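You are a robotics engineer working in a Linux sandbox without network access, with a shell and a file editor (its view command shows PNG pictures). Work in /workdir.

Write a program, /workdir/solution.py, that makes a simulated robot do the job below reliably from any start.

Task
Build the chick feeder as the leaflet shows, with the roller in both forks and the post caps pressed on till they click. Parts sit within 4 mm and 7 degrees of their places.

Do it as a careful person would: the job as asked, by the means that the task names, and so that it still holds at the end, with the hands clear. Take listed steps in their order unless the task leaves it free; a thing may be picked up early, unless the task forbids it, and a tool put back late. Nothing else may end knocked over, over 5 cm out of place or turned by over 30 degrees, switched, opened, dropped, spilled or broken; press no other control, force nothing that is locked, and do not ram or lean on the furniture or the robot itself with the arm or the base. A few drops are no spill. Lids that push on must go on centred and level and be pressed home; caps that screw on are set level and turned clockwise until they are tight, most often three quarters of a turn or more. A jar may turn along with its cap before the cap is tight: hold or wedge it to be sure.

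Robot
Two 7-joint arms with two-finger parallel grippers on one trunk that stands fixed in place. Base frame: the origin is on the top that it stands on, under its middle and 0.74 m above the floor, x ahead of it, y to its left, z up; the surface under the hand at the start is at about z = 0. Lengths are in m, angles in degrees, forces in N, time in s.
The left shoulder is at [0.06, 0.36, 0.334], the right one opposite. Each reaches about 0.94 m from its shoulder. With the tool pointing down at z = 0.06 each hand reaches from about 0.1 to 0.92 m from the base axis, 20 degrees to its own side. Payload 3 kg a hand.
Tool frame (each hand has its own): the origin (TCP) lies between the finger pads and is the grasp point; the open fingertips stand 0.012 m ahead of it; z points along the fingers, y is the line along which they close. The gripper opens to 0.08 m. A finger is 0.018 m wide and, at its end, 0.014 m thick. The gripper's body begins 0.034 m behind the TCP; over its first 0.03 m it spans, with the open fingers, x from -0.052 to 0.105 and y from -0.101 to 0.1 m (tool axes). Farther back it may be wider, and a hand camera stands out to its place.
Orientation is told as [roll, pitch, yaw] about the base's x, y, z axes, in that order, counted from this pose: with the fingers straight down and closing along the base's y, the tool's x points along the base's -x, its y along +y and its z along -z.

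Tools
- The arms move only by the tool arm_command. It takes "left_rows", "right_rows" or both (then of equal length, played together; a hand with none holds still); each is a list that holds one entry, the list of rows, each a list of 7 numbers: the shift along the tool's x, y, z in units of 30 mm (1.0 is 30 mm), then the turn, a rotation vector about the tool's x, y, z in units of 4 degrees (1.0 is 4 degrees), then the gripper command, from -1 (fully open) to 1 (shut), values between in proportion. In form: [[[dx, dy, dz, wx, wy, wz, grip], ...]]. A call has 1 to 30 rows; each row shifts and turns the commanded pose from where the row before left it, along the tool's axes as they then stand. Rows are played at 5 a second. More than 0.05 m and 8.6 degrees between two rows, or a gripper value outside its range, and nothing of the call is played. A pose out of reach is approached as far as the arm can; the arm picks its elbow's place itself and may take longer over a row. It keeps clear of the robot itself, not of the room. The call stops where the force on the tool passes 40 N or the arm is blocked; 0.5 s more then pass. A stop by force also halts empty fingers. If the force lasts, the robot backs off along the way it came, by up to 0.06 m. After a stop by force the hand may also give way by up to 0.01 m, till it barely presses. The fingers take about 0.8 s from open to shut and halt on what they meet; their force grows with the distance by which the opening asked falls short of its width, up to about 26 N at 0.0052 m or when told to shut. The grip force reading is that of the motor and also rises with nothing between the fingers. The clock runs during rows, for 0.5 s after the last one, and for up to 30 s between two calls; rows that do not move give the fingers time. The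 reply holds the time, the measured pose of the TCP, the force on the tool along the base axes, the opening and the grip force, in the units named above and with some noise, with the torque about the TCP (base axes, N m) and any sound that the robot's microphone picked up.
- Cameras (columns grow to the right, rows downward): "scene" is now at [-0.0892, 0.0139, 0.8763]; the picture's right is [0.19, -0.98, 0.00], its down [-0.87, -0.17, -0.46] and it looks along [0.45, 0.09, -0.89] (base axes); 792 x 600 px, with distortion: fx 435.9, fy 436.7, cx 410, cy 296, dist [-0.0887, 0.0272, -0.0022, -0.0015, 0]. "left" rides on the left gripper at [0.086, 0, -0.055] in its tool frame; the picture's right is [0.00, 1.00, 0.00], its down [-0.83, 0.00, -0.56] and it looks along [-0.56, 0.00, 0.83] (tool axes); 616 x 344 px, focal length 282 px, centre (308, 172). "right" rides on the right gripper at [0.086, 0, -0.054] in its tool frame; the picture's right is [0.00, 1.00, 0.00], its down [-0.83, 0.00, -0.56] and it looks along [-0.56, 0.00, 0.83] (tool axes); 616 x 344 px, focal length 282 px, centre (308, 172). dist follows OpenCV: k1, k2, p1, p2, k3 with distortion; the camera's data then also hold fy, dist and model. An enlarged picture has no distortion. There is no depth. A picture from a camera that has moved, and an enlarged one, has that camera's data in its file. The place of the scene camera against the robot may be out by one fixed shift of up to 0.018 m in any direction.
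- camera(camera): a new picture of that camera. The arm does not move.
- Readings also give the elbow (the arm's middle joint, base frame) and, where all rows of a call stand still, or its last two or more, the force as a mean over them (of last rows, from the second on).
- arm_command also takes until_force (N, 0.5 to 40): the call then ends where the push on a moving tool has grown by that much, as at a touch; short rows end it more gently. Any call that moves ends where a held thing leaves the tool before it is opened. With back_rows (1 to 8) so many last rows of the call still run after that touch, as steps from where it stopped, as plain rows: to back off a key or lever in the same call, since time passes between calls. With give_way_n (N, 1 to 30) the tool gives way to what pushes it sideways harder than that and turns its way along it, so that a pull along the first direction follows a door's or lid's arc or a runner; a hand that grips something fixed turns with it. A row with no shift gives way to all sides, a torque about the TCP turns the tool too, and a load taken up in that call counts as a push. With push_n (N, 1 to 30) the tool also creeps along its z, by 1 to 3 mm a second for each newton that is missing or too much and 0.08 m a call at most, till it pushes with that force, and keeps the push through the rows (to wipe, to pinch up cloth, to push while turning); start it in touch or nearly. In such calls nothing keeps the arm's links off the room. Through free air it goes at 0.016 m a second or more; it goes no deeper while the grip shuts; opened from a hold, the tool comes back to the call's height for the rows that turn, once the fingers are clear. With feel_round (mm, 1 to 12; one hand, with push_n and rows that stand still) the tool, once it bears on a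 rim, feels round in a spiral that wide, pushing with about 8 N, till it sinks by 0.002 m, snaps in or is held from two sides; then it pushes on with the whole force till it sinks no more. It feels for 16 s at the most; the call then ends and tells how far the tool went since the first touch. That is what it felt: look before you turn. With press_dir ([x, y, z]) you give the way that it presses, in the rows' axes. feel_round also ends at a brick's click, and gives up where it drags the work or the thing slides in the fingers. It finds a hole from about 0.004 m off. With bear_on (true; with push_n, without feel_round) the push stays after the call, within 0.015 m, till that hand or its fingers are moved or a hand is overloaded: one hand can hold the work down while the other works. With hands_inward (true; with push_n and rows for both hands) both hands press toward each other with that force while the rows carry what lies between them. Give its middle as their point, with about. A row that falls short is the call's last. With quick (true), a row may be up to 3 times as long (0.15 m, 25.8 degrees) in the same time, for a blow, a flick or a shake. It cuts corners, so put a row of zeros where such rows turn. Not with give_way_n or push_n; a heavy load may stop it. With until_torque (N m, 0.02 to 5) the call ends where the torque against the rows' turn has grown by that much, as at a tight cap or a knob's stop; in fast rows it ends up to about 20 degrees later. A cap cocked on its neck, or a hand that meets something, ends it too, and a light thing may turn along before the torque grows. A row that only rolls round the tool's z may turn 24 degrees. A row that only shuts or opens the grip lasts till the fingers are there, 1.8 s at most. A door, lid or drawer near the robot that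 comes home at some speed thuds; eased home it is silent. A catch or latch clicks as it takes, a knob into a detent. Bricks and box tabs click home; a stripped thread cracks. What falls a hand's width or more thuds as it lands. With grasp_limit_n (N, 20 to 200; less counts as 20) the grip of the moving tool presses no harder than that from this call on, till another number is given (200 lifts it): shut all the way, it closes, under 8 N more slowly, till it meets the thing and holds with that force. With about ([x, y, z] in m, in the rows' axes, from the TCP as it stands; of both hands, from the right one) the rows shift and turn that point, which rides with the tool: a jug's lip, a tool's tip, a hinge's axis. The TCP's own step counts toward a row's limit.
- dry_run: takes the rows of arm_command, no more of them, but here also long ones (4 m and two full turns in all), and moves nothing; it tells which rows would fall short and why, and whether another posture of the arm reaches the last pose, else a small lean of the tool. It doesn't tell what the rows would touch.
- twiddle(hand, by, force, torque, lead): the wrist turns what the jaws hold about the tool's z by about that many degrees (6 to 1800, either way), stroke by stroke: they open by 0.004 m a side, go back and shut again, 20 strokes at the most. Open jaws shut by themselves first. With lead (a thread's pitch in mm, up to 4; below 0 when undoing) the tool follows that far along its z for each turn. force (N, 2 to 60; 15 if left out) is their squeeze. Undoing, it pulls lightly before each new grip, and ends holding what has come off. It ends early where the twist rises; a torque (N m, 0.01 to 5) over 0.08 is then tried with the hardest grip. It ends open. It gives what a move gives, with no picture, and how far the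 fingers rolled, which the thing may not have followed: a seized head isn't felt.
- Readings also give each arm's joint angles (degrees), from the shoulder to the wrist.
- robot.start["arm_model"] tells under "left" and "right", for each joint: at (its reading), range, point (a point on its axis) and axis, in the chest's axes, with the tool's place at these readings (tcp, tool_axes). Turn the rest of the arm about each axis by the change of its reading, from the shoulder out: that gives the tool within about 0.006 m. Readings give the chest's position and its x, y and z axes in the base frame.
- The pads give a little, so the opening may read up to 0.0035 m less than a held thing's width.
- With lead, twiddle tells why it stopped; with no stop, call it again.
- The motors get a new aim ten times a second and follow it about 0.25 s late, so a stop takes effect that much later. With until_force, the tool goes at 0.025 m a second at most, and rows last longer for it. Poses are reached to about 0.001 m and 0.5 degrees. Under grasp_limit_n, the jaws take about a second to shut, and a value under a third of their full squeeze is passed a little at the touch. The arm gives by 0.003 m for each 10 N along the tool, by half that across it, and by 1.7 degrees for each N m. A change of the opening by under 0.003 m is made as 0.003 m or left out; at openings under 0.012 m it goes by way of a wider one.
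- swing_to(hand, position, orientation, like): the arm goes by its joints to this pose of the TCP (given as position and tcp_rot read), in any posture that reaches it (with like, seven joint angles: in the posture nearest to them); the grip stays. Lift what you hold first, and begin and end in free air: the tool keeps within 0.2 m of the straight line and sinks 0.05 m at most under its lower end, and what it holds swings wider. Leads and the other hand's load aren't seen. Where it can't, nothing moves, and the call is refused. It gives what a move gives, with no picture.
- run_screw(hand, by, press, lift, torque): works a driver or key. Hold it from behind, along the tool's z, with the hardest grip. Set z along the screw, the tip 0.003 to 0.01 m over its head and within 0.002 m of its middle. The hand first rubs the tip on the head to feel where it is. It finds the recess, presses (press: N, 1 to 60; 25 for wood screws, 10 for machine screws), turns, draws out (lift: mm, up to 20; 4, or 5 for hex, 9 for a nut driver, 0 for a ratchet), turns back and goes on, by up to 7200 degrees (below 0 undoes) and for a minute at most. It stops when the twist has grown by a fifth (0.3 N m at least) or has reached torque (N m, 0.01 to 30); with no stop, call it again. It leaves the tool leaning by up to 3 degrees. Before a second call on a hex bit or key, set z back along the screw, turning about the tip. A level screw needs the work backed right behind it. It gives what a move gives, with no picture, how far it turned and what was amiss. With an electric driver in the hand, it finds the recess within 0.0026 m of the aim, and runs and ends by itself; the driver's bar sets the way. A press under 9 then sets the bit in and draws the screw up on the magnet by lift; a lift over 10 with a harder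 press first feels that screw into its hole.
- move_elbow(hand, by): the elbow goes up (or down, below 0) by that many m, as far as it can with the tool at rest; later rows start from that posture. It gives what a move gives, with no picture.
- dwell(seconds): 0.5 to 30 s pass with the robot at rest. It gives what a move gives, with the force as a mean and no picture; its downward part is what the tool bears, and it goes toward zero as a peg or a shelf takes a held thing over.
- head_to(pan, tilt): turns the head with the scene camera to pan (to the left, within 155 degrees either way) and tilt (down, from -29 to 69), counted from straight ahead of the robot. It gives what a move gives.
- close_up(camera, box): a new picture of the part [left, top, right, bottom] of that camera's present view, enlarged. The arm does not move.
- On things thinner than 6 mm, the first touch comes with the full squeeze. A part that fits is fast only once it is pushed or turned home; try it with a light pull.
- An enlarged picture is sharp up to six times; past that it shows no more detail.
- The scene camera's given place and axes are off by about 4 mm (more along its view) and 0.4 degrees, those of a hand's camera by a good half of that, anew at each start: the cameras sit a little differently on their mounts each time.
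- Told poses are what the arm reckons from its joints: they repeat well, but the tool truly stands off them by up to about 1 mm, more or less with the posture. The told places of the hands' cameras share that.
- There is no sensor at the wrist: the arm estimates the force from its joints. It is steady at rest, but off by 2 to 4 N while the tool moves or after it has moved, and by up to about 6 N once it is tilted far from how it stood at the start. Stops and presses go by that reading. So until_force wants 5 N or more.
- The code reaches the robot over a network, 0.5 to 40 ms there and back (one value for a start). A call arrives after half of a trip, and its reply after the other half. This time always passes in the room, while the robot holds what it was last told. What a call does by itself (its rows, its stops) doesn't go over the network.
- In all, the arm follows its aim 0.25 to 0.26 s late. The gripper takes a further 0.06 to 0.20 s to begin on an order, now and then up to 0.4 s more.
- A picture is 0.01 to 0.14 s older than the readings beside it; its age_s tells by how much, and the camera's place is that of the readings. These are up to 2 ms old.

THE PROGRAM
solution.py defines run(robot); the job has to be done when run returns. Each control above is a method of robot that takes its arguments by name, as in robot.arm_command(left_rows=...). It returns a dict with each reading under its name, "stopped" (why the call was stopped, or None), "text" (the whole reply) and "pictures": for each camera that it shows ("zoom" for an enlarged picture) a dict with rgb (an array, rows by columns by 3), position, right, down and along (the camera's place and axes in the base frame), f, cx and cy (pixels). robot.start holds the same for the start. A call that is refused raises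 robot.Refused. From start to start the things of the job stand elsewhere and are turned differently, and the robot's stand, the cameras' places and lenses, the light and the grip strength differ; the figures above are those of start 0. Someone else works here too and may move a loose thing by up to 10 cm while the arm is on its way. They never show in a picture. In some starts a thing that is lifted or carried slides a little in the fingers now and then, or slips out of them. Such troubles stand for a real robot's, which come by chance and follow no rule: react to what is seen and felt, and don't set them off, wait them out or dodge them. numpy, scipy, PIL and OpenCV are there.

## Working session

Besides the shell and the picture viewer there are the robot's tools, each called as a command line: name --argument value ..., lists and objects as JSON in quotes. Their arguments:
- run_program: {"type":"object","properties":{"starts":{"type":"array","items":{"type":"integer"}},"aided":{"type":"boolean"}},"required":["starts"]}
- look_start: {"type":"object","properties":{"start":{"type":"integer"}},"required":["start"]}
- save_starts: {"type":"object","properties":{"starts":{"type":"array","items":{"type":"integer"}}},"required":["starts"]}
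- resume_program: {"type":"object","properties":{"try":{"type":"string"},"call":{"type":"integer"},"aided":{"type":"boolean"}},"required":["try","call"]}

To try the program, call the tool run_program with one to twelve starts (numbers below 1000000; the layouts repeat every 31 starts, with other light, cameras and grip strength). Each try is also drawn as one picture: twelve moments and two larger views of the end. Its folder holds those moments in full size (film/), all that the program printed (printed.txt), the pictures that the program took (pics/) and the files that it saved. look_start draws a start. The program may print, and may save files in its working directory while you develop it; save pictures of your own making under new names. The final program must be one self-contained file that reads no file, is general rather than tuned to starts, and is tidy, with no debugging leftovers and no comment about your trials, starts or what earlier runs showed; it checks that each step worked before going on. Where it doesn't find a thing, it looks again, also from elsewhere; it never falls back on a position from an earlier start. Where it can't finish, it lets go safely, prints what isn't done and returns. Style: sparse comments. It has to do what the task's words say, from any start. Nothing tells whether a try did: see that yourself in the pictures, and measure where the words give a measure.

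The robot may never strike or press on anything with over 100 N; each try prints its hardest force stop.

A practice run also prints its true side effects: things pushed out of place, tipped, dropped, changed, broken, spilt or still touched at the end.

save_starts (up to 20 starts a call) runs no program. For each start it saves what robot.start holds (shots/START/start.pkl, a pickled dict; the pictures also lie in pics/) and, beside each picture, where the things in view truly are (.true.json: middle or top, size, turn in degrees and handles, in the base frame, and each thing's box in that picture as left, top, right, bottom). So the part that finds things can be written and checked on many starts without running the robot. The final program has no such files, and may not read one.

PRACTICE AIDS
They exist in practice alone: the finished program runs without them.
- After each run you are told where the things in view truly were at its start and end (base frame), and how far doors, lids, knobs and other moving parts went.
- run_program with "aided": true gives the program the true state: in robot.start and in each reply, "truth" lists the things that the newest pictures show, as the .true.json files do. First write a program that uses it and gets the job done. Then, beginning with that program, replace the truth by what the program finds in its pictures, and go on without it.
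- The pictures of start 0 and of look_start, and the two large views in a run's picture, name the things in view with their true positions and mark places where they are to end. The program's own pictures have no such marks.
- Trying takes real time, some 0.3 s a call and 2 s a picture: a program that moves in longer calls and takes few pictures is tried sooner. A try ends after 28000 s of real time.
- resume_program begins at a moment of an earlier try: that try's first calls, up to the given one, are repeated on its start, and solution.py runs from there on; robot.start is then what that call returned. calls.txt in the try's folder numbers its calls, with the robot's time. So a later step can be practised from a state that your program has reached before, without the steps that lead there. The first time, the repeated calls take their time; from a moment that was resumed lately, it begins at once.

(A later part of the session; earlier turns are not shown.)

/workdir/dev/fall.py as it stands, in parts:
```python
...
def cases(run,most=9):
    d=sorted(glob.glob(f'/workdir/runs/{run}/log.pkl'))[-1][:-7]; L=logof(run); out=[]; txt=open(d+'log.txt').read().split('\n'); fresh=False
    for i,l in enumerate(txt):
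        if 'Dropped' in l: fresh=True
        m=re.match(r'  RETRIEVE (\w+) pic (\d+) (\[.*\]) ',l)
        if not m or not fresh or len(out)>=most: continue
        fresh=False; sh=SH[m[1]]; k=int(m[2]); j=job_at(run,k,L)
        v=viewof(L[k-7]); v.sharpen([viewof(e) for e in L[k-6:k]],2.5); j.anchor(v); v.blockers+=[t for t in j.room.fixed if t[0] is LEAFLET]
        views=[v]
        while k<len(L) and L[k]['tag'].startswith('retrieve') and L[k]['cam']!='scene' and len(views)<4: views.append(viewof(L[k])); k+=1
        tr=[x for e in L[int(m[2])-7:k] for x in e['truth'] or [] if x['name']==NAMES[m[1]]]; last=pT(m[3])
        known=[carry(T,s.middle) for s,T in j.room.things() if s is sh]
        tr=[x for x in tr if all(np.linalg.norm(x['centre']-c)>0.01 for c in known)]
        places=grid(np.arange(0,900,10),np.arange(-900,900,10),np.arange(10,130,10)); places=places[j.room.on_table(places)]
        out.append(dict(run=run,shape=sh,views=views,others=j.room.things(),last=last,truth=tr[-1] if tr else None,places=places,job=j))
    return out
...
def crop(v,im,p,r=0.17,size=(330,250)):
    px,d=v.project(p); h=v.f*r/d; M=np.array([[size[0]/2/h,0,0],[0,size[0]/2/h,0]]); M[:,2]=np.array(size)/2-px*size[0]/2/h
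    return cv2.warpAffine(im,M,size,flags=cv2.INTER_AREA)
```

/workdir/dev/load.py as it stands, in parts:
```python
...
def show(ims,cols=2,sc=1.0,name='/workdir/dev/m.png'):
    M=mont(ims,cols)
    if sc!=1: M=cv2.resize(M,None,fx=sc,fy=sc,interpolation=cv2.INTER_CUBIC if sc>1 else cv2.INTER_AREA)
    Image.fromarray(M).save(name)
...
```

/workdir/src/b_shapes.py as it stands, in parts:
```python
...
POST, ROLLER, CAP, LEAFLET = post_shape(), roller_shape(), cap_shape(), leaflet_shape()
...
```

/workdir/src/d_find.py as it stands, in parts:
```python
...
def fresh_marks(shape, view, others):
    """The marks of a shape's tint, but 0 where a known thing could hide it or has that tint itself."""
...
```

```bash
cd /workdir; for d in runs/037_*/; do echo "== $d"; sed -n '/PICK post/,$p' $d/log.txt | grep -E "DROP|fallen|!!|FETCH|fetched|Error|PICK|BUILT|enter" | grep -v "test drop\|Refusal" | sed 's/^ *//; s/views//; s/cpu.*//; s/ part .*//; s/^\(fallen [a-z]* pic [0-9]*  [0-9] [0-9.]*\) \[[^]]*\]/\1/; s/^FETCH.*/FETCH/; s/^\(fetched [A-Za-z]*\).*/\1/; s/^\(BUILT [a-z]*\).*/\1/' | cut -c1-120 | tr '\n' '|' | sed 's/FETCH|fetched False|/nofetch|/g; s/!! Trouble no post was found that can be taken/NONE/g' | fold -w 4000; echo; done
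```

```text
== runs/037_start10/
#121 t=177 PICK post right cost 1.7 tool [0.0 0.0 134.9][0.0 -15.0 180.0]|DROP post 0.12 [399.1 366.8 109.7][-1.6 0.4 -87.9]|fallen post pic 59  4 0.62 [380.1 287.8 17.9][-90.1 32.7 -82.6] err[0.0 -0.8 -0.2] tilt 90 |#157 t=225 PICK post left cost 1.7 tool [0.0 0.0 133.0][0.0 -0.0 180.0]|enter 0 True -6.7|BUILT post|nofetch|NONE|fallen post pic 79  4 0.61 [379.9 288.3 17.4][89.6 -33.3 97.7] err[-0.2 -0.3 -0.2] tilt 90 |nofetch|NONE|fallen post pic 89  4 0.62 [380.1 288.4 17.9][-89.7 33.3 -82.4] err[-0.0 -0.3 0.2] tilt 90 |nofetch|NONE|fallen post pic 99  4 0.63 [379.7 288.2 18.0][-89.9 33.5 -82.5] err[-0.4 -0.4 0.1] tilt 90 |nofetch|NONE|!! GAVE UP|#230 t=346 PICK roller right cost 2.8 tool [0.0 0.0 4.9][0.0 15.0 180.0]|DROP roller 0.31 [340.4 335.4 121.5][-0.1 -0.0 0.4]|fallen roller pic 115  4 0.69 [338.7 334.2 16.8][-3.4 0.1 0.3] err[-1.3 -0.8 -0.2] tilt 18 |#271 t=409 PICK roller right cost 4.0 tool [-30.0 0.0 3.0][0.0 -0.0 180.0]|enter 0 True -6.7|BUILT roller|
== runs/037_start11/
#127 t=189 PICK post right cost 0.5 tool [0.0 0.0 133.0][0.0 -0.0 180.0]|DROP post 0.64 [435.1 10.3 166.5][0.3 -0.5 -88.3]|fallen post pic 59  4 0.59 [577.6 -3.7 14.0][-90.0 -3.7 148.6] err[-1.1 0.4 1.0] tilt 90 |#158 t=232 PICK post right cost 1.9 tool [0.0 0.0 134.9][0.0 -15.0 0.0]|enter 0 True -6.4|BUILT post|nofetch|NONE|fallen post pic 79  4 0.51 [578.4 -4.1 13.5][89.9 0.4 -31.3] err[-0.3 -0.0 0.7] tilt 90 |nofetch|NONE|fallen post pic 89  4 0.51 [578.7 -3.9 13.2][89.8 -0.3 -31.3] err[0.0 0.2 0.5] tilt 90 |nofetch|NONE|fallen post pic 99  4 0.51 [578.6 -4.1 13.4][89.8 0.4 -31.4] err[-0.1 0.0 0.7] tilt 90 |nofetch|NONE|!! GAVE UP|#230 t=349 PICK roller right cost 2.9 tool [0.0 0.0 4.9][0.0 15.0 180.0]|DROP roller 0.18 [341.8 235.3 114.2][0.0 -0.1 0.2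]|fallen roller pic 115  4 0.69 [340.0 234.6 17.5][1.5 -0.0 0.1] err[-0.0 -0.4 0.5] tilt 0 |#269 t=403 PICK roller right cost 3.9 tool [-30.0 0.0 3.0][0.0 -0.0 180.0]|enter 0 True -6.6|BUILT roller|
== runs/037_start12/
#117 t=175 PICK post left cost 1.7 tool [0.0 0.0 133.0][0.0 -0.0 0.0]|DROP post 0.27 [378.7 481.0 119.5][0.3 0.0 -90.0]|fallen post pic 59  4 0.52 [234.4 498.9 13.0][-2.3 -77.8 174.7] err[0.6 -0.5 0.4] tilt 102 |#151 t=227 PICK post right cost 1.8 tool [0.0 0.0 134.9][0.0 -15.0 180.0]|enter 0 True -5.0|BUILT post|#183 t=272 PICK post left cost 3.5 tool [4.8 0.0 127.0][0.0 -45.0 180.0]|DROP post 0.22 [247.6 443.3 90.4][42.7 -60.6 119.2]|fallen post pic 82  4 0.25 [351.0 372.5 56.6][153.1 14.7 151.5] err[73.1 -5.5 -34.9] tilt 102 |fallen post pic 83  5 0.25 [350.7 372.6 56.7][153.0 14.9 151.1] err[73.1 -5.6 -34.8] tilt 102 |fallen post pic 84  6 0.21 [355.9 370.9 55.8][148.7 -4.4 162.0] err[55.0 9.2 -35.0] tilt 102 |fallen post pic 85  7 0.72 [369.9 364.7 42.8][155.7 -77.3 176.2] err[-0.5 -0.3 -0.7] tilt 102 |nofetch|NONE|fallen post pic 95  4 0.63 [370.0 365.0 43.0][155.3 -77.4 176.6] err[-0.4 -0.0 -0.4] tilt 102 |nofetch|NONE|fallen post pic 105  4 0.67 [370.1 365.0 42.7][155.6 -77.4 176.4] err[-0.3 -0.0 -0.7] tilt 102 |nofetch|NONE|!! GAVE UP|#263 t=462 PICK roller right cost 5.6 tool [-60.0 0.0 3.0][0.0 -0.0 180.0]|DROP roller 0.47 [361.6 336.0 122.3][0.0 0.0 -0.0]|fallen roller pic 121  4 0.69 [358.7 334.7 17.2][-3.0 -0.0 -0.1] err[-0.3 0.7 0.2] tilt 1 |#300 t=525 PICK roller right cost 4.4 tool [-30.0 0.0 3.0][0.0 -0.0 180.0]|!! Trouble the fingers met something beside the roller|fallen roller pic 135  4 0.75 [358.7 334.7 16.7][0.9 0.0 179.9] err[-0.3 0.7 -0.3] tilt 1 |#331 t=568 PICK roller right cost 5.2 tool [30.0 0.0 3.0][0.0 -0.0 0.0]|!! Trouble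 the fingers met something beside the roller|fallen roller pic 149  4 0.73 [359.0 334.6 16.8][24.4 0.1 -0.1] err[-0.0 0.6 -0.2] tilt 1 |#361 t=610 PICK roller left cost 6.8 tool [90.0 0.0 3.0][0.0 -0.0 0.0]|enter 0 True -6.2|enter 1 True -6.0|enter 2 True -5.5|enter 3 True -6.2|enter 4 True -5.7|enter 5 True -6.1|BUILT roller|
== runs/037_start13/
#148 t=247 PICK post left cost 0.5 tool [0.0 0.0 133.0][0.0 -0.0 0.0]|DROP post 0.50 [408.4 -123.4 151.6][3.1 -8.8 -63.5]|fallen post pic 64  4 0.66 [266.8 -239.0 12.4][-93.7 89.4 8.1] err[0.0 -0.0 -0.7] tilt 90 |#179 t=287 PICK post left cost 0.8 tool [0.0 0.0 133.0][0.0 -0.0 180.0]|enter 0 True -6.2|BUILT post|nofetch|NONE|fallen post pic 84  4 0.59 [267.3 -238.5 12.4][75.2 -88.3 -153.4] err[0.5 0.4 -0.0] tilt 90 |nofetch|NONE|fallen post pic 94  4 0.60 [267.2 -238.5 12.5][-78.0 88.1 23.7] err[0.5 0.5 -0.0] tilt 90 |nofetch|NONE|fallen post pic 104  4 0.61 [267.2 -238.5 12.9][-79.7 88.2 22.1] err[0.5 0.5 0.3] tilt 90 |nofetch|NONE|!! GAVE UP|#257 t=434 PICK roller left cost 0.7 tool [0.0 0.0 3.0][0.0 -0.0 180.0]|DROP roller 0.53 [262.6 -202.3 181.1][-0.6 -1.1 89.1]|fallen roller pic 120  4 0.67 [282.8 -185.9 14.2][-10.4 0.1 91.3] err[-0.2 0.1 1.2] tilt 86 |FETCH|#292 t=489 PICK roller right cost 19.3 tool [147.0 0.0 4.9][0.0 30.0 0.0]|fetched True|#318 t=539 PICK roller left cost 0.4 tool [0.0 0.0 3.0][0.0 -0.0 180.0]|enter 0 True -6.8|BUILT roller|
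== runs/037_start14/
#147 t=213 PICK post left cost 0.4 tool [0.0 0.0 133.0][0.0 -0.0 180.0]|DROP post 0.36 [379.5 581.2 129.4][-0.0 -0.2 -90.4]|fallen post pic 65  4 0.52 [375.3 505.3 -13.8][-0.2 -0.2 88.7] err[0.1 0.0 -17.3] tilt 0 |#177 t=254 PICK post left cost 1.1 tool [0.0 0.0 133.0][0.0 -0.0 0.0]|enter 0 True -6.1|BUILT post|#204 t=288 PICK post left cost 2.5 tool [0.0 0.0 134.9][0.0 15.0 -90.0]|!! Moved the post has been moved|fallen post pic 86  4 0.24 [381.8 471.5 2.2][-78.5 -67.1 -2.7] err[89.8 -49.9 -18.2] tilt 100 |fallen post pic 87  5 0.21 [389.1 646.3 -58.6][28.5 27.5 -71.0] err[84.0 14.2 -28.1] tilt 100 |fallen post pic 88  6 0.28 [385.3 475.5 12.5][-179.5 -80.6 91.5] err[100.8 -46.1 -25.4] tilt 100 |fallen post pic 89  7 0.22 [383.9 478.2 9.1][89.7 -30.0 -169.2] err[88.5 -43.6 -16.5] tilt 100 |NONE|fallen post pic 110  4 0.20 [379.1 638.1 -39.3][-26.8 -33.3 105.9] err[75.4 1.9 -11.2] tilt 100 |fallen post pic 111  5 0.23 [385.6 654.4 -58.6][28.9 31.9 -75.7] err[77.9 20.2 -30.7] tilt 100 |fallen post pic 112  6 0.24 [364.5 620.0 5.1][87.4 -12.2 7.4] err[91.2 -44.9 -17.7] tilt 100 |fallen post pic 113  7 0.27 [366.7 620.4 6.7][-88.2 8.6 -174.3] err[91.6 -44.8 -17.1] tilt 100 |NONE|fallen post pic 134  4 0.21 [386.1 647.4 -59.9][-27.8 -30.1 102.2] err[77.8 15.8 -30.4] tilt 100 |fallen post pic 135  5 0.21 [386.5 657.7 -71.1][-21.2 25.8 -171.7] err[79.1 34.4 -36.3] tilt 100 |fallen post pic 136  6 0.22 [355.8 620.8 7.8][87.1 -29.8 15.2] err[91.1 -42.5 -15.1] tilt 100 |fallen post pic 137  7 0.23 [392.7 477.3 10.4][90.7 29.5 -165.2] err[92.5 -45.5 -16.4] tilt 100 |NONE|!! GAVE UP|#354 t=680 PICK roller right cost 0.9 tool [0.0 0.0 3.0][0.0 -0.0 180.0]|DROP roller 0.49 [169.9 161.8 119.9][-0.1 -0.3 -9.2]|fallen roller pic 164  4 0.73 [169.4 161.9 14.2][1.0 -0.3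 -9.3] err[0.4 -0.1 0.2] tilt 0 |#395 t=736 PICK roller right cost 2.7 tool [0.0 0.0 3.0][0.0 -0.0 0.0]|enter 0 True -5.3|BUILT roller|
== runs/037_start9/
#157 t=245 PICK post right cost 0.5 tool [0.0 0.0 133.0][0.0 -0.0 180.0]|DROP post 0.18 [356.1 327.7 91.1][-3.6 -0.7 -85.5]|fallen post pic 77  4 0.63 [334.0 284.2 44.0][123.9 -70.4 -89.9] err[-0.1 1.0 0.4] tilt 101 |#192 t=294 PICK post right cost 1.8 tool [0.0 0.0 134.9][0.0 -15.0 180.0]|!! Dropped the post slipped out of the fingers|fallen post pic 90  4 0.63 [374.8 430.8 3.2][-0.0 0.2 -89.6] err[-0.1 0.6 -0.3] tilt 0 |fallen post pic 93  4 0.63 [334.1 284.1 44.0][125.9 -71.0 -91.8] err[0.2 0.7 0.2] tilt 101 |#234 t=370 PICK post left cost 2.0 tool [0.0 0.0 134.9][-0.0 15.0 90.0]|!! Dropped the post slipped out of the fingers|fallen post pic 106  4 0.60 [374.1 430.2 3.1][-0.1 -0.1 -88.6] err[-0.7 0.3 -0.4] tilt 0 |fallen post pic 109  4 0.65 [334.1 284.2 43.8][125.6 -70.9 -91.4] err[0.1 0.8 -0.1] tilt 101 |#270 t=443 PICK post left cost 3.8 tool [0.0 0.0 134.9][0.0 -15.0 -90.0]|enter 0 True -5.9|BUILT post|FETCH|#303 t=488 PICK post right cost 14.8 tool [3.9 0.0 116.0][-0.0 75.0 -0.0]|!! Moved the post lies otherwise than it seemed|fallen post pic 130  4 0.67 [334.3 284.0 43.7][124.9 -70.4 -90.7] err[0.3 0.6 -0.2] tilt 101 |FETCH|#329 t=534 PICK post left cost 22.1 tool [4.9 0.0 94.0][0.0 -60.0 180.0]|!! Blocked there is no clear way for the left arm|!! Blocked the post cannot be brought to its place|!! Blocked there is no clear way for the left arm|!! Blocked the post cannot be brought to its place|!! Blocked there is no clear way for the left arm|!! GAVE UP|#344 t=567 PICK roller right cost 2.8 tool [0.0 0.0 4.9][0.0 15.0 180.0]|DROP roller 0.70 [339.6 284.6 145.8][-0.1 0.2 -0.2]|
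```

```bash
cd /workdir && for f in $(grep -l "slipped out" runs/*/log.txt); do grep -B3 "slipped out" $f | grep -E "left the tool|slipped|held \[" | sed 's/stopped.*//; s/F \[.*\]//; s/hold vs.*//' | tr '\n' ' ' | sed "s#^#$(dirname $f | xargs basename) #; s/  */ /g; s/out of the fingers/\n   /g"; echo; done | grep -v '^ *$' | cut -c1-150; grep -n -B4 -A3 "45\|force" runs/037_start12/log.txt | grep -i "stopped" | grep -v "until\|grew\|push" | cut -c1-220 | head -5
```

```text
027_start3 #405 t=463 arm_c r {} [169.3 181.7 51.2] w 0.0 !! Dropped the roller slipped 
027_start7 #302 t=340 arm_c l {} [376.0 530.1 172.0] w 0.0 !! Dropped the post slipped 
032_start25 #368 t=462 arm_c l {} [374.2 504.3 222.3] w 0.0 !! Dropped the post slipped 
033_start82 #409 t=520 arm_c r {} [375.1 404.4 167.1] w 0.0 !! Dropped the post slipped 
034_start70 held [55.9] #79 t=141 swing r {} [276.0 86.5 129.8] w 0.0135 !! Dropped the trough slipped 
034_start75 #313 t=439 arm_c l {} [374.6 105.4 165.8] w 0.0 !! Dropped the post slipped 
034_start78 held [55.9] #48 t=124 swing l {} [319.7 -64.9 149.0] w 0.0022 !! Dropped the trough slipped 
035_start4 #66 t=166 arm_c r {} [139.7 46.8 104.8] w 0.0 !! Dropped the trough slipped 
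036_start8 #79 t=160 arm_c r {} [189.7 48.7 110.3] w 0.0 !! Dropped the trough slipped 
037_start9 #207 t=318 arm_c r {} [374.1 429.5 223.9] w 0.0 !! Dropped the post slipped 
    #245 t=392 arm_c l {} [373.7 430.6 168.0] w 0.0 !! Dropped the post slipped 
```

```bash
cd /workdir/dev && sed -i "s/if 'Dropped' in l: fresh=True/if 'Dropped' in l or 'Moved' in l: fresh=True/" fall.py && python3 - <<'P'
from fall import *
ims=[]
for run,i,p in (('037_start14',0,(0.282,0.593,0.026)),('037_start14',1,(0.282,0.593,0.026)),('037_start12',1,(0.305,0.414,0.028))):
    c=[c for c in cases(run) if c['shape'] is POST][i]; p=np.array(p)
    ims+=[crop(v,v.rgb,p,0.15,(270,190)) for v in c['views']]
    for v in c['views']:
        m=fresh_marks(c['shape'],v,c['others']); ims.append(crop(v,np.dstack([np.uint8((m+1)*127)]*3),p,0.15,(270,190)))
show(ims,4,0.85)
P
```

```text
(no output)
```

View /workdir/dev/m.png

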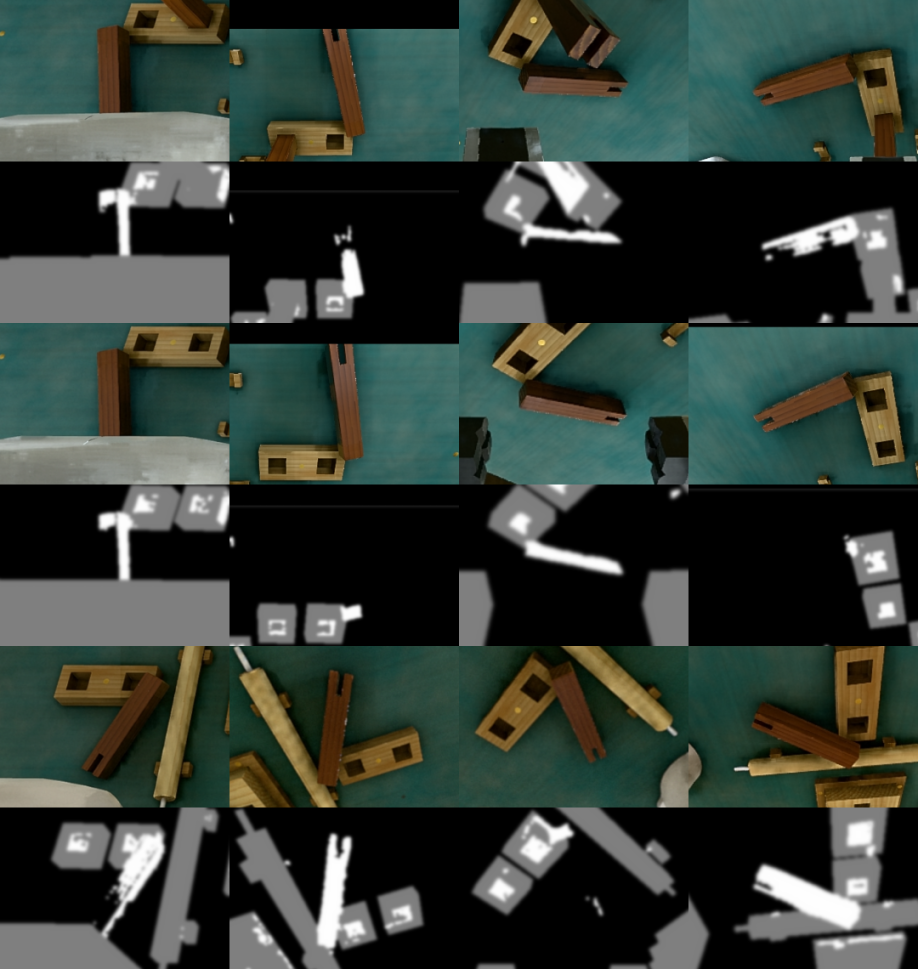

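```bash
cd /workdir && wc -l src/*.py && cat src/a_head.py src/b_shapes.py src/c_vision.py
```

```text
   97 src/a_head.py
  195 src/b_shapes.py
  239 src/c_vision.py
  197 src/d_find.py
  147 src/e_kin.py
  179 src/f_rig.py
  333 src/g_plan.py
  605 src/h_job.py
 1992 total
"""Builds the chick feeder: trough, dividers, hoops, posts, roller, caps.

Poses are 4x4 matrices in the base frame. Parts are found by colour, located by fitting
their edges to pictures, and measured again in the fingers just before they go in.
"""
import copy
import itertools
from collections import namedtuple

import cv2
import numpy as np
from scipy.linalg import block_diag
from scipy.spatial.distance import cdist
from scipy.spatial.transform import Rotation

MM = 0.001
DEG = np.pi / 180
HANDS = ("left", "right")
UP = np.array([0.0, 0.0, 1.0])


class Trouble(Exception):
    """A step did not work out."""


# ---------------------------------------------------------------- poses

def pose(position=(0, 0, 0), rotation=None):
    T = np.eye(4)
    T[:3, 3] = position
    if rotation is not None:
        T[:3, :3] = rotation
    return T


def turn(vector):
    return Rotation.from_rotvec(vector).as_matrix()


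def spin(x=0.0, y=0.0, z=0.0):
    return pose(rotation=Rotation.from_euler("xyz", [x, y, z], degrees=True).as_matrix())


def shift(x=0.0, y=0.0, z=0.0):
    return pose((x, y, z))


def inverse(T):
    return pose(-T[:3, :3].T @ T[:3, 3], T[:3, :3].T)


def carry(T, points):
    return np.asarray(points, float) @ T[:3, :3].T + T[:3, 3]


def nudged(T, delta):
    """T shifted by delta[:3] and turned about its own origin by delta[3:], in base axes."""
    return pose(T[:3, 3] + delta[:3], turn(delta[3:]) @ T[:3, :3])


def offset(A, B):
    """The nudge that takes A to B."""
    return np.r_[B[:3, 3] - A[:3, 3], Rotation.from_matrix(B[:3, :3] @ A[:3, :3].T).as_rotvec()]


def apart(A, B):
    """Distance in m and angle in degrees between two poses."""
    d = offset(A, B)
    return np.linalg.norm(d[:3]), np.linalg.norm(d[3:]) / DEG


def heading_of(T):
    return np.arctan2(T[1, 0], T[0, 0]) / DEG


def unit(v):
    v = np.asarray(v, float)
    return v / np.maximum(np.linalg.norm(v, axis=-1, keepdims=True), 1e-12)


def spread(mm, degrees, axes=None):
    """Covariance of a pose from its standard deviations along and about the given axes."""
    C = np.diag(np.r_[np.broadcast_to(mm, 3) * MM, np.broadcast_to(degrees, 3) * DEG] ** 2)
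    if axes is None:
        return C
    A = np.kron(np.eye(2), axes[:3, :3])
    return A @ C @ A.T


def lever(arm):
    """Takes a nudge about one point to the same motion about the point that lies arm from it."""
    A = np.eye(6)
    A[:3, 3:] = np.cross(np.eye(3), arm).T
    return A


POINTING_DOWN = spin(y=180)


# ---------------------------------------------------------------- shapes

def box(x, y, z):
    """A box from its extents in mm; one number stands for plus and minus that much."""
    span = np.array([(-e, e) if np.isscalar(e) else sorted(e) for e in (x, y, z)], float) * MM
    return span.mean(1), (span[:, 1] - span[:, 0]) / 2


def grid(x, y, z):
    """Points in m from coordinates in mm."""
    return np.array(list(itertools.product(*(np.atleast_1d(e) for e in (x, y, z))))) * MM


def box_edges(solid):
    middle, half = solid
    corners = [np.array(s) for s in itertools.product((-1, 1), repeat=3)]
    return [(middle + half * a, middle + half * b)
            for a, b in itertools.combinations(corners, 2) if np.abs(a - b).sum() == 2]


def outline(points, closed=True):
    points = np.array(points, float) * MM
    return list(zip(points, np.roll(points, -1, 0)))[:None if closed else -1]


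def rectangle(x, y, z, at=0.0):
    return outline([(at + a * x, b * y, z) for a, b in ((-1, -1), (1, -1), (1, 1), (-1, 1))])


def circle(x, y, z, radius):
    angles = np.arange(10) * np.pi / 5
    radius /= np.cos(np.pi / 10)
    return outline([(x + radius * np.cos(a), y + radius * np.sin(a), z) for a in angles])


def along(a, b, step, margin=0.0):
    length = np.linalg.norm(b - a)
    count = max(1, int(round(length / step)))
    margin = min(margin / length, 0.3)
    return a + np.outer(margin + (1 - 2 * margin) * (np.arange(count) + 0.5) / count, b - a)


class Shape:
    """A part as boxes and round rods, with the sharp edges and the rounded rims that show in a picture."""

    def __init__(self, name, boxes=(), rods=(), edges=(), rims=(), twins=(), step=4 * MM):
        self.name, self.boxes, self.rods = name, list(boxes), list(rods)
        self.twins = [np.eye(4)] + list(twins)
        lines = [(a, b, 0.0) for a, b in edges] + [(a, b, s * r) for a, b, r in [*rods, *rims] for s in (-1, 1)]
        spots = [along(a, b, step, 0.5 * MM + abs(r) / 2) for a, b, r in lines]
        self.line = np.concatenate([[i] * len(s) for i, s in enumerate(spots)] or [[]]).astype(int)
        self.spots = np.vstack(spots or [np.zeros((0, 3))])
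        self.tangent = np.array([unit(b - a) for a, b, _ in lines]).reshape(-1, 3)[self.line]
        self.radius = np.array([r for _, _, r in lines])[self.line]
        self.run = np.array([np.linalg.norm(b - a) / len(s) for (a, b, _), s in zip(lines, spots)])[self.line]

        self.blocks = [(pose(middle), half) for middle, half in self.boxes]
        for a, b, r in self.rods:
            x = unit(b - a)
            y = unit(np.cross(np.eye(3)[np.argmin(np.abs(x))], x))
            frame = pose((a + b) / 2, np.column_stack([x, y, np.cross(x, y)]))
            self.blocks.append((frame, np.array([np.linalg.norm(b - a) / 2, r, r])))
        signs = np.array(list(itertools.product((-1, 1), repeat=3)))
        self.corners = np.vstack([carry(frame, signs * half) for frame, half in self.blocks])
        self.middle = (self.corners.min(0) + self.corners.max(0)) / 2
        self.half = np.ptp(self.corners, axis=0) / 2
        self.radii = np.sqrt(self.half @ self.half - self.half ** 2)


HOOP_AT = np.arange(-2, 3) * 48.0
HOOP_SPAN = 41.0
DIVIDER_AT = (-24.0, 24.0)
POST_AT = (-143.0, 143.0)
BASE_HEIGHT = 38 * MM
HALF_TURN = [spin(z=180)]


def base_shape():
    """Origin in the middle of the top face, x along the board."""
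    edges = rectangle(170, 60, 0) + rectangle(120.8, 28.8, 0)
    for x in POST_AT:
        edges += rectangle(13.4, 13.4, 0, at=x)
    for x, y in itertools.product(HOOP_AT, (-HOOP_SPAN, HOOP_SPAN)):
        edges += circle(x, y, 0, 3.0)
    return Shape("base", [box(170, 60, (-38, 0))], edges=edges, twins=HALF_TURN, step=6 * MM)


def trough_shape():
    """Origin in the middle of the underside, x along it."""
    boxes = [box(120, 28, (0, 2))]
    edges = box_edges(box(120, 28, (0, 40))) + rectangle(117.8, 25.8, 40)
    for s in (-1, 1):
        boxes += [box(120, (25.8 * s, 28 * s), (0, 40)), box((117.8 * s, 120 * s), 28, (0, 40))]
        for x, k in itertools.product(DIVIDER_AT, (-1, 1)):
            rib = [(3.25, 25.8), (3.25, 21.3), (5.5, 21.3), (5.5, 25.8)]
            edges += outline([(x + k * a, s * b, 38.2) for a, b in rib], closed=False)
    return Shape("trough", boxes, edges=edges, twins=HALF_TURN, step=5 * MM)


def divider_shape():
    """Origin in the middle of the lower edge, x through the plate."""
    plate = box(2.5, 25, (0, 58))
    over = shift(z=58 * MM) @ spin(x=180)
    return Shape("divider", [plate], edges=box_edges(plate), twins=HALF_TURN + [over, over @ spin(z=180)],
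                 step=2.5 * MM)


def hoop_shape():
    """Origin between the tips of the legs, y from leg to leg."""
    half = [(0, HOOP_SPAN, 2.5), (0, HOOP_SPAN, 73.2), (0, 21.2, 92.7)]
    path = [(x, -y, z) for x, y, z in half] + half[::-1]
    rods = [(a, b, 2.42 * MM) for a, b in outline(path, closed=False)]
    rims = [(*grid((-1, 1), y, z), 2.42 * MM) for _, y, z in path]
    return Shape("hoop", rods=rods, rims=rims, twins=HALF_TURN, step=3 * MM)


def post_shape():
    """Origin in the middle of the foot, x along the slot of the fork."""
    slot, root = 4.0, 119.0
    boxes = [box(13, 13, (0, root))] + [box(13, (slot * s, 13 * s), (root, 145)) for s in (-1, 1)]
    face = [(-13, 0), (13, 0), (13, 145), (slot, 145), (slot, root), (-slot, root), (-slot, 145), (-13, 145)]
    edges = [e for x in (-13, 13) for e in outline([(x, y, z) for y, z in face])]
    edges += [e for y, z in face for e in outline([(-13, y, z), (13, y, z)], closed=False)]
    return Shape("post", boxes, edges=edges, twins=HALF_TURN, step=3 * MM)


def roller_shape():
    """Origin in the middle, x along the axle."""
    rods = [(*grid(ends, 0, 0), radius * MM) for ends, radius in (((-128.5, 128.5), 13), ((-153, -128.5), 3), ((128.5, 153), 3))]
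    rims = [(a[::-1], b[::-1], rounding * MM) for x, radius, rounding in ((127.5, 11.8, 1.0), (152.5, 2.4, 0.5))
            for side in (-1, 1) for a, b in circle(0, 0, side * x, radius)]
    return Shape("roller", rods=rods, rims=rims, twins=HALF_TURN)


def cap_shape():
    """Origin in the middle of the open underside."""
    lid = box(17, 17, (0, 18))
    return Shape("cap", [lid], edges=box_edges(lid), twins=[spin(z=a) for a in (90, 180, 270)], step=2 * MM)


def leaflet_shape():
    """The printed side: origin in the middle of its lower edge, z up the sheet, x into it."""
    face = outline([(0, -210, 0), (0, 210, 0), (0, 210, 303), (0, -210, 303)])
    return Shape("leaflet", [box((0, 2), 210, (0, 303))], edges=face, step=10 * MM)


BASE, TROUGH, DIVIDER, HOOP = base_shape(), trough_shape(), divider_shape(), hoop_shape()
POST, ROLLER, CAP, LEAFLET = post_shape(), roller_shape(), cap_shape(), leaflet_shape()


class Solids:
    """Boxes in the room, for lines of sight and for clearance."""

    def __init__(self, placed=()):
        blocks = [(T @ frame, half) for shape, T in placed for frame, half in shape.blocks]
        self.axes = np.array([T[:3, :3] for T, _ in blocks]).reshape(-1, 3, 3)
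        self.middle = np.array([T[:3, 3] for T, _ in blocks]).reshape(-1, 3)
        self.half = np.array([half for _, half in blocks]).reshape(-1, 3)

    def local(self, points):
        return (points[None] - self.middle[:, None]) @ self.axes

    def hide(self, eye, points, grow=0.0):
        """Which of the points cannot be seen from the eye."""
        start = self.local(eye[None])
        way = self.local(points) - start
        way[np.abs(way) < 1e-9] = 1e-9
        half = self.half[:, None] + grow
        near, far = (-half - start) / way, (half - start) / way
        enter, leave = np.minimum(near, far).max(2), np.maximum(near, far).min(2)
        return ((enter < leave) & (enter < 1) & (leave > 0)).any(0)

    def distance(self, points):
        """From each point to the nearest box; below zero inside one."""
        if not len(self.half):
            return np.full(len(points), 1.0)
        beyond = np.abs(self.local(points)) - self.half[:, None]
        return (np.linalg.norm(np.maximum(beyond, 0), axis=2) + np.minimum(beyond.max(2), 0)).min(0)

    def gap(self, other):
        """A lower bound of the distance between two sets of boxes."""
        between = other.middle[None] - self.middle[:, None]
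        reach = np.linalg.norm(self.half, axis=1)[:, None] + np.linalg.norm(other.half, axis=1)
        rough = np.linalg.norm(between, axis=2) - reach
        i, j = np.nonzero(rough < 0.06)
        if not len(i):
            return 0.06
        A, B = self.axes[i].transpose(0, 2, 1), other.axes[j].transpose(0, 2, 1)
        crossed = unit(np.cross(A[:, :, None], B[:, None]).reshape(-1, 9, 3) + 1e-9)
        ways = np.concatenate([A, B, crossed], 1)
        gaps = (np.abs(ways @ between[i, j, :, None]) - np.abs(ways @ self.axes[i]) @ self.half[i, :, None]
                - np.abs(ways @ other.axes[j]) @ other.half[j, :, None])
        return min(gaps.max(1).min(), 0.06)


# ---------------------------------------------------------------- pictures and edge fitting

GAMMA = 2.2


class View:
    """A picture without distortion, with its camera's pose and what stood in the way."""

    def __init__(self, picture, camera, mend=None, blockers=(), balance=1.0):
        self.camera, self.blockers, self.balance = camera, list(blockers), balance
        self.f, self.centre = picture["f"], np.array([picture["cx"], picture["cy"]])
        rgb = np.ascontiguousarray(picture["rgb"])
        if "dist" in picture:
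            lens = np.array([[self.f, 0, self.centre[0]], [0, picture["fy"], self.centre[1]], [0, 0, 1]])
            plain = lens.copy()
            plain[1, 1] = self.f
            rgb = cv2.undistort(rgb, lens, np.asarray(picture["dist"], float), None, plain)
        self.rgb = rgb
        self.size = np.array(rgb.shape[1::-1])
        axes = np.column_stack([picture[k] for k in ("right", "down", "along")])
        self.told = pose(picture["position"], Rotation.from_matrix(axes).as_matrix())
        self.T = self.told if mend is None else self.told @ mend
        self._smooth = None

    @property
    def eye(self):
        return self.T[:3, 3]

    def project(self, points):
        local = (np.asarray(points, float) - self.eye) @ self.T[:3, :3]
        depth = np.maximum(local[..., 2], 1e-4)
        return local[..., :2] / depth[..., None] * self.f + self.centre - 0.5, depth

    def rays(self, pixels):
        flat = (np.asarray(pixels, float) + 0.5 - self.centre) / self.f
        return np.concatenate([flat, np.ones_like(flat[..., :1])], -1) @ self.T[:3, :3].T

    def at_height(self, pixels, z):
        rays = self.rays(pixels)
        return self.eye + rays * ((z - self.eye[2]) / np.minimum(rays[..., 2:], -1e-3))

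    def shows(self, pixels, margin=2):
        return ((pixels > margin) & (pixels < self.size - 1 - margin)).all(-1)

    def sharpen(self, tiles, zoom):
        """Enlarges this picture and lays enlarged pictures of its parts over it."""
        self.f, self.centre, self.size = self.f * zoom, self.centre * zoom, (self.size * zoom).astype(int)
        whole = cv2.resize(self.rgb, tuple(self.size), interpolation=cv2.INTER_CUBIC)
        self.rgb = whole.copy()
        for tile in tiles:
            corners = (tile.size - 1) * np.array([[0, 0], [1, 0], [1, 1], [0, 1]])
            there = self.project(self.eye + tile.rays(corners))[0]
            warp = cv2.getPerspectiveTransform(np.float32(corners), np.float32(there))
            patch = cv2.warpPerspective(tile.rgb, warp, tuple(self.size))
            inside = cv2.warpPerspective(np.ones(tile.size[::-1], np.float32), warp, tuple(self.size)) > 0.999
            self.rgb[inside] = np.minimum(patch[inside] * (whole[inside].mean() / patch[inside].mean()), 255)

    def covered(self, things):
        mask = np.zeros(self.size[::-1], np.uint8)
        for shape, T in things:
            for corners in carry(T, shape.corners).reshape(-1, 8, 3):
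                pixels, depth = self.project(corners)
                if depth.min() > 5 * MM:
                    cv2.fillConvexPoly(mask, cv2.convexHull(pixels.astype(np.int32)), 1)
        return mask > 0

    def marks(self, tint):
        """1 where the picture has that tint, -1 where it has not, 0 where something is in the way."""
        rgb = cv2.GaussianBlur(self.rgb.astype(np.float32), (0, 0), 0.8) * np.float32(self.balance)
        marks = 2 * cv2.morphologyEx(np.uint8(tint(rgb)), cv2.MORPH_OPEN, np.ones((3, 3))).astype(np.int8) - 1
        marks[self.covered(self.blockers)] = marks[[0, -1]] = marks[:, [0, -1]] = 0
        return marks

    def read(self, image, points):
        pixels = np.clip(np.rint(self.project(points)[0]), 0, self.size - 1).astype(int)
        return image[pixels[..., 1], pixels[..., 0]]

    def sample(self, pixels):
        """Brightness and two colour differences at a grid of pixels."""
        if self._smooth is None:
            mix = np.array([[0.3, 0.5, 0.2], [0.9, -0.9, 0.0], [0.3, 0.3, -0.6]], np.float32)
            self._smooth = cv2.GaussianBlur((self.rgb.astype(np.float32) / 255) ** GAMMA, (0, 0), 0.8) @ mix.T
        pixels = pixels.astype(np.float32)
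        return cv2.remap(self._smooth, pixels[..., 0], pixels[..., 1], cv2.INTER_LINEAR,
                         borderMode=cv2.BORDER_REPLICATE)


class Edges:
    """The colour steps that pictures show across the visible edges of a shape at one pose.

    A nudge has two more numbers here: how much wider than it is the outline seems, in m and in pixels.
    """

    PEAKS = 5
    SWELL = np.array([0.15 * MM, 0.3])

    def __init__(self, shape, T, views, cov, others=()):
        own, rest = Solids([(shape, T)]), list(others)
        found = [self.gather(shape, T, view, cov, own, Solids(rest + view.blockers)) for view in views]
        counts = [len(f[0]) for f in found]
        self.view = np.repeat(np.arange(len(views)), counts)
        self.slope, self.steps, self.strength, self.grain, self.weight, self.line, self.points = (
            np.concatenate(column) for column in zip(*found))

    def gather(self, shape, T, view, cov, own, rest):
        points, tangent = carry(T, shape.spots), shape.tangent @ T[:3, :3].T
        normal = unit(np.cross(tangent, points - view.eye))
        points = points + normal * shape.radius[:, None]
        normal = unit(np.cross(tangent, points - view.eye))
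        sight = unit(points - view.eye)
        pixels, depth = view.project(points)
        length = np.linalg.norm(np.cross(tangent, sight), axis=1)
        keep = view.shows(pixels) & (length > 0.15)
        index = np.flatnonzero(keep)
        probe = points[index] + (normal * np.sign(shape.radius)[:, None] - 2 * sight)[index] * (
            0.42 * np.abs(shape.radius[index, None]))
        index = index[~own.hide(view.eye, probe, -0.15 * MM) & ~rest.hide(view.eye, points[index] - sight[index] * MM)]
        if not len(index):
            empty = np.zeros((0, self.PEAKS))
            return np.zeros((0, 8)), empty, empty, empty[:, 0], empty[:, 0], np.zeros(0, int), np.zeros((0, 3))
        points, tangent, normal, pixels = points[index], tangent[index], normal[index], pixels[index]

        lengthwise = (view.project(points + tangent * 1e-4)[0] - pixels) / 1e-4
        across = unit(lengthwise)[:, ::-1] * (1, -1)
        scale = (((view.project(points + normal * 1e-4)[0] - pixels) / 1e-4) * across).sum(1)
        across, scale = across * np.sign(scale)[:, None], np.abs(scale)
        slope = np.hstack([normal, np.cross(points - T[:3, 3], normal)])
        reach = np.clip((3 * np.sqrt(((slope @ cov) * slope).sum(1)) + 0.7 * MM) * scale, 4, 120)
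        covered = [own.hide(view.eye, view.eye + 3 * (points + side * MM * normal - view.eye)) for side in (-0.5, 0.5)]
        outward = np.where(shape.radius[index], np.sign(shape.radius[index]), 1.0 * covered[0] - covered[1])
        slope = np.column_stack([slope, outward, outward / scale])
        ticks = np.arange(-int(reach.max()) - 2, int(reach.max()) + 3)

        line = pixels[:, None] + ticks[None, :, None] * across[:, None]
        stride = lengthwise * np.minimum(shape.run[index], 12 / np.linalg.norm(lengthwise, axis=1))[:, None]
        profile = np.mean([view.sample(line + k * stride[:, None]) for k in (-0.4, -0.2, 0, 0.2, 0.4)], axis=0)
        change = np.linalg.norm(profile[:, 2:] - profile[:, :-2], axis=2) / 2
        light = GAMMA * (cv2.blur(profile[:, 1:-1, 0], (9, 1)) ** (1 / GAMMA) + 0.1) ** GAMMA
        left, middle, right = change[:, :-2], change[:, 1:-1], change[:, 2:]
        contrast = (middle / light[:, 1:-1]) ** 2
        peak = (middle > left) & (middle >= right) & (np.abs(ticks[2:-2]) <= reach[:, None]) & view.shows(line[:, 2:-2], 1)
        strength = np.where(peak, contrast / (contrast + 0.035 ** 2), 0)
        place = ticks[2:-2] + np.clip(0.5 * (left - right) / np.minimum(left - 2 * middle + right, -1e-6), -0.5, 0.5)
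        best = np.argsort(-strength, axis=1)[:, :self.PEAKS]
        steps = np.take_along_axis(place, best, 1) / scale[:, None]
        grain = np.hypot(0.12 * MM, 0.4 / scale)
        seen = shape.run[index] * length[index]
        weight = seen / np.sqrt(np.bincount(shape.line[index], seen)[shape.line[index]] * 10 * MM)
        return slope, steps, np.take_along_axis(strength, best, 1), grain, weight, shape.line[index], points

    def match(self, deltas, blur):
        """For each nudge and edge spot: the step that suits best, and how well."""
        miss = self.steps[None] - (deltas @ self.slope.T)[..., None]
        width = np.hypot(blur, 1.5 * self.grain)[None, :, None]
        fit = self.strength[None] * np.exp(-0.5 * (miss / width).astype(np.float32) ** 2)
        best = fit.argmax(2)[..., None]
        return np.take_along_axis(miss, best, 2)[..., 0], np.take_along_axis(fit, best, 2)[..., 0]

    def solve(self, starts, blurs, mean, information):
        deltas, mean = np.pad(starts, ((0, 0), (0, 8 - starts.shape[1]))), np.pad(mean, (0, 2))
        information = block_diag(information, *self.SWELL ** -2)
        outer = (self.slope[:, :, None] * self.slope[:, None]).reshape(-1, 64)
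        for blur in blurs:
            miss, fit = self.match(deltas, blur)
            weight = fit * self.weight / (self.grain ** 2 + blur ** 2)
            known = (weight @ outer).reshape(-1, 8, 8) + information
            pull = (weight * miss) @ self.slope + (mean - deltas) @ information
            deltas = deltas + np.linalg.solve(known, pull[..., None])[..., 0]
        score = self.match(deltas, blurs[-1])[1] @ self.weight
        score -= 0.05 * (((deltas - mean) @ information) * (deltas - mean)).sum(1)
        return deltas, score, known


class Fit:
    """The pose of a shape that suits the pictures best, from a guess and its covariance.

    `support` is the share of its visible edges (`extent` in all) that the pictures confirm, `supports` the same
    for each picture, `lengthwise` for the edges that tell where it lies along its own x.
    """

    def __init__(self, shape, guess, cov, views, others=(), tries=120):
        self.T, self.cov, self.support, self.lengthwise, self.extent = guess, cov, 0.0, 0.0, 0.0
        self.supports = np.zeros(len(views))
        information = np.linalg.inv(cov)
        noise = np.random.default_rng(0).standard_normal((tries, 6))
        noise[0] = 0
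        for share, count in ((1.0, tries), (0.3, tries // 3), (0.05, 1)):
            edges = Edges(shape, self.T, views, cov * share ** 2, others)
            if len(edges.weight) < 4:
                return
            reach = np.sqrt(((edges.slope[:, :6] @ cov) * edges.slope[:, :6]).sum(1).mean()) * share
            starts = noise[:max(count, 1)] @ np.linalg.cholesky(cov).T * share
            mean = offset(self.T, guess)
            deltas, score, _ = edges.solve(starts, [0.5 * reach, 0.35 * reach, 0.25 * reach, 0.15 * reach], mean, information)
            deltas = deltas[np.argsort(-score)[:12]]
            deltas, score, known = edges.solve(deltas, [0.1 * reach, 0.05 * reach, 0, 0, 0], mean, information)
            best = score.argmax()
            self.T, self.cov = nudged(self.T, deltas[best, :6]), np.linalg.inv(known[best])[:6, :6]
        confirmed = edges.match(deltas[best][None], 0.25 * MM)[1][0] * edges.weight
        self.extent = edges.weight.sum()
        self.support = confirmed.sum() / self.extent
        self.supports = np.bincount(edges.view, confirmed, len(views)) / (
            np.bincount(edges.view, edges.weight, len(views)) + 1e-9)
        telling = (edges.slope[:, :3] @ self.T[:3, 0]) ** 2
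        self.lengthwise = (confirmed @ telling + 0.2) / (edges.weight @ telling + 0.4)


class Mounts:
    """How the cameras truly sit and where the base is, from every sighting of the base so far."""

    CAMERAS = ("left", "right", "scene")

    def __init__(self):
        self.sightings = []
        self.mend = {camera: np.eye(4) for camera in self.CAMERAS}
        self.base = None

    def add(self, view, fit):
        seen = view.told @ inverse(view.T) @ fit.T
        self.sightings.append((view.camera, view.told, seen, fit.cov))
        level = pose((*seen[:2, 3], BASE_HEIGHT)) @ spin(z=np.arctan2(seen[1, 0], seen[0, 0]) / DEG)
        priors = [spread(1.8, 0.25), spread(1.8, 0.25), spread(12, 0.7), spread((100, 100, 0.5), (0.03, 0.03, 10))]
        known, pull = np.zeros((24, 24)), np.zeros(24)
        for i, prior in enumerate(priors):
            known[6 * i:6 * i + 6, 6 * i:6 * i + 6] = np.linalg.inv(prior)
        for camera, told, seen, cov in self.sightings:
            arm = lever(seen[:3, 3] - told[:3, 3])
            slope = np.zeros((6, 24))
            i = 6 * self.CAMERAS.index(camera)
            slope[:, i:i + 6] = -arm @ np.kron(np.eye(2), told[:3, :3])
            slope[:, 18:] = np.eye(6)
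            weight = np.linalg.inv(4 * cov + arm @ spread(0.4, 0.06) @ arm.T)
            known += slope.T @ weight @ slope
            pull += slope.T @ weight @ offset(level, seen)
        solution = np.linalg.solve(known, pull).reshape(4, 6)
        self.mend = {camera: nudged(np.eye(4), delta) for camera, delta in zip(self.CAMERAS, solution)}
        self.base = nudged(level, solution[3])
```

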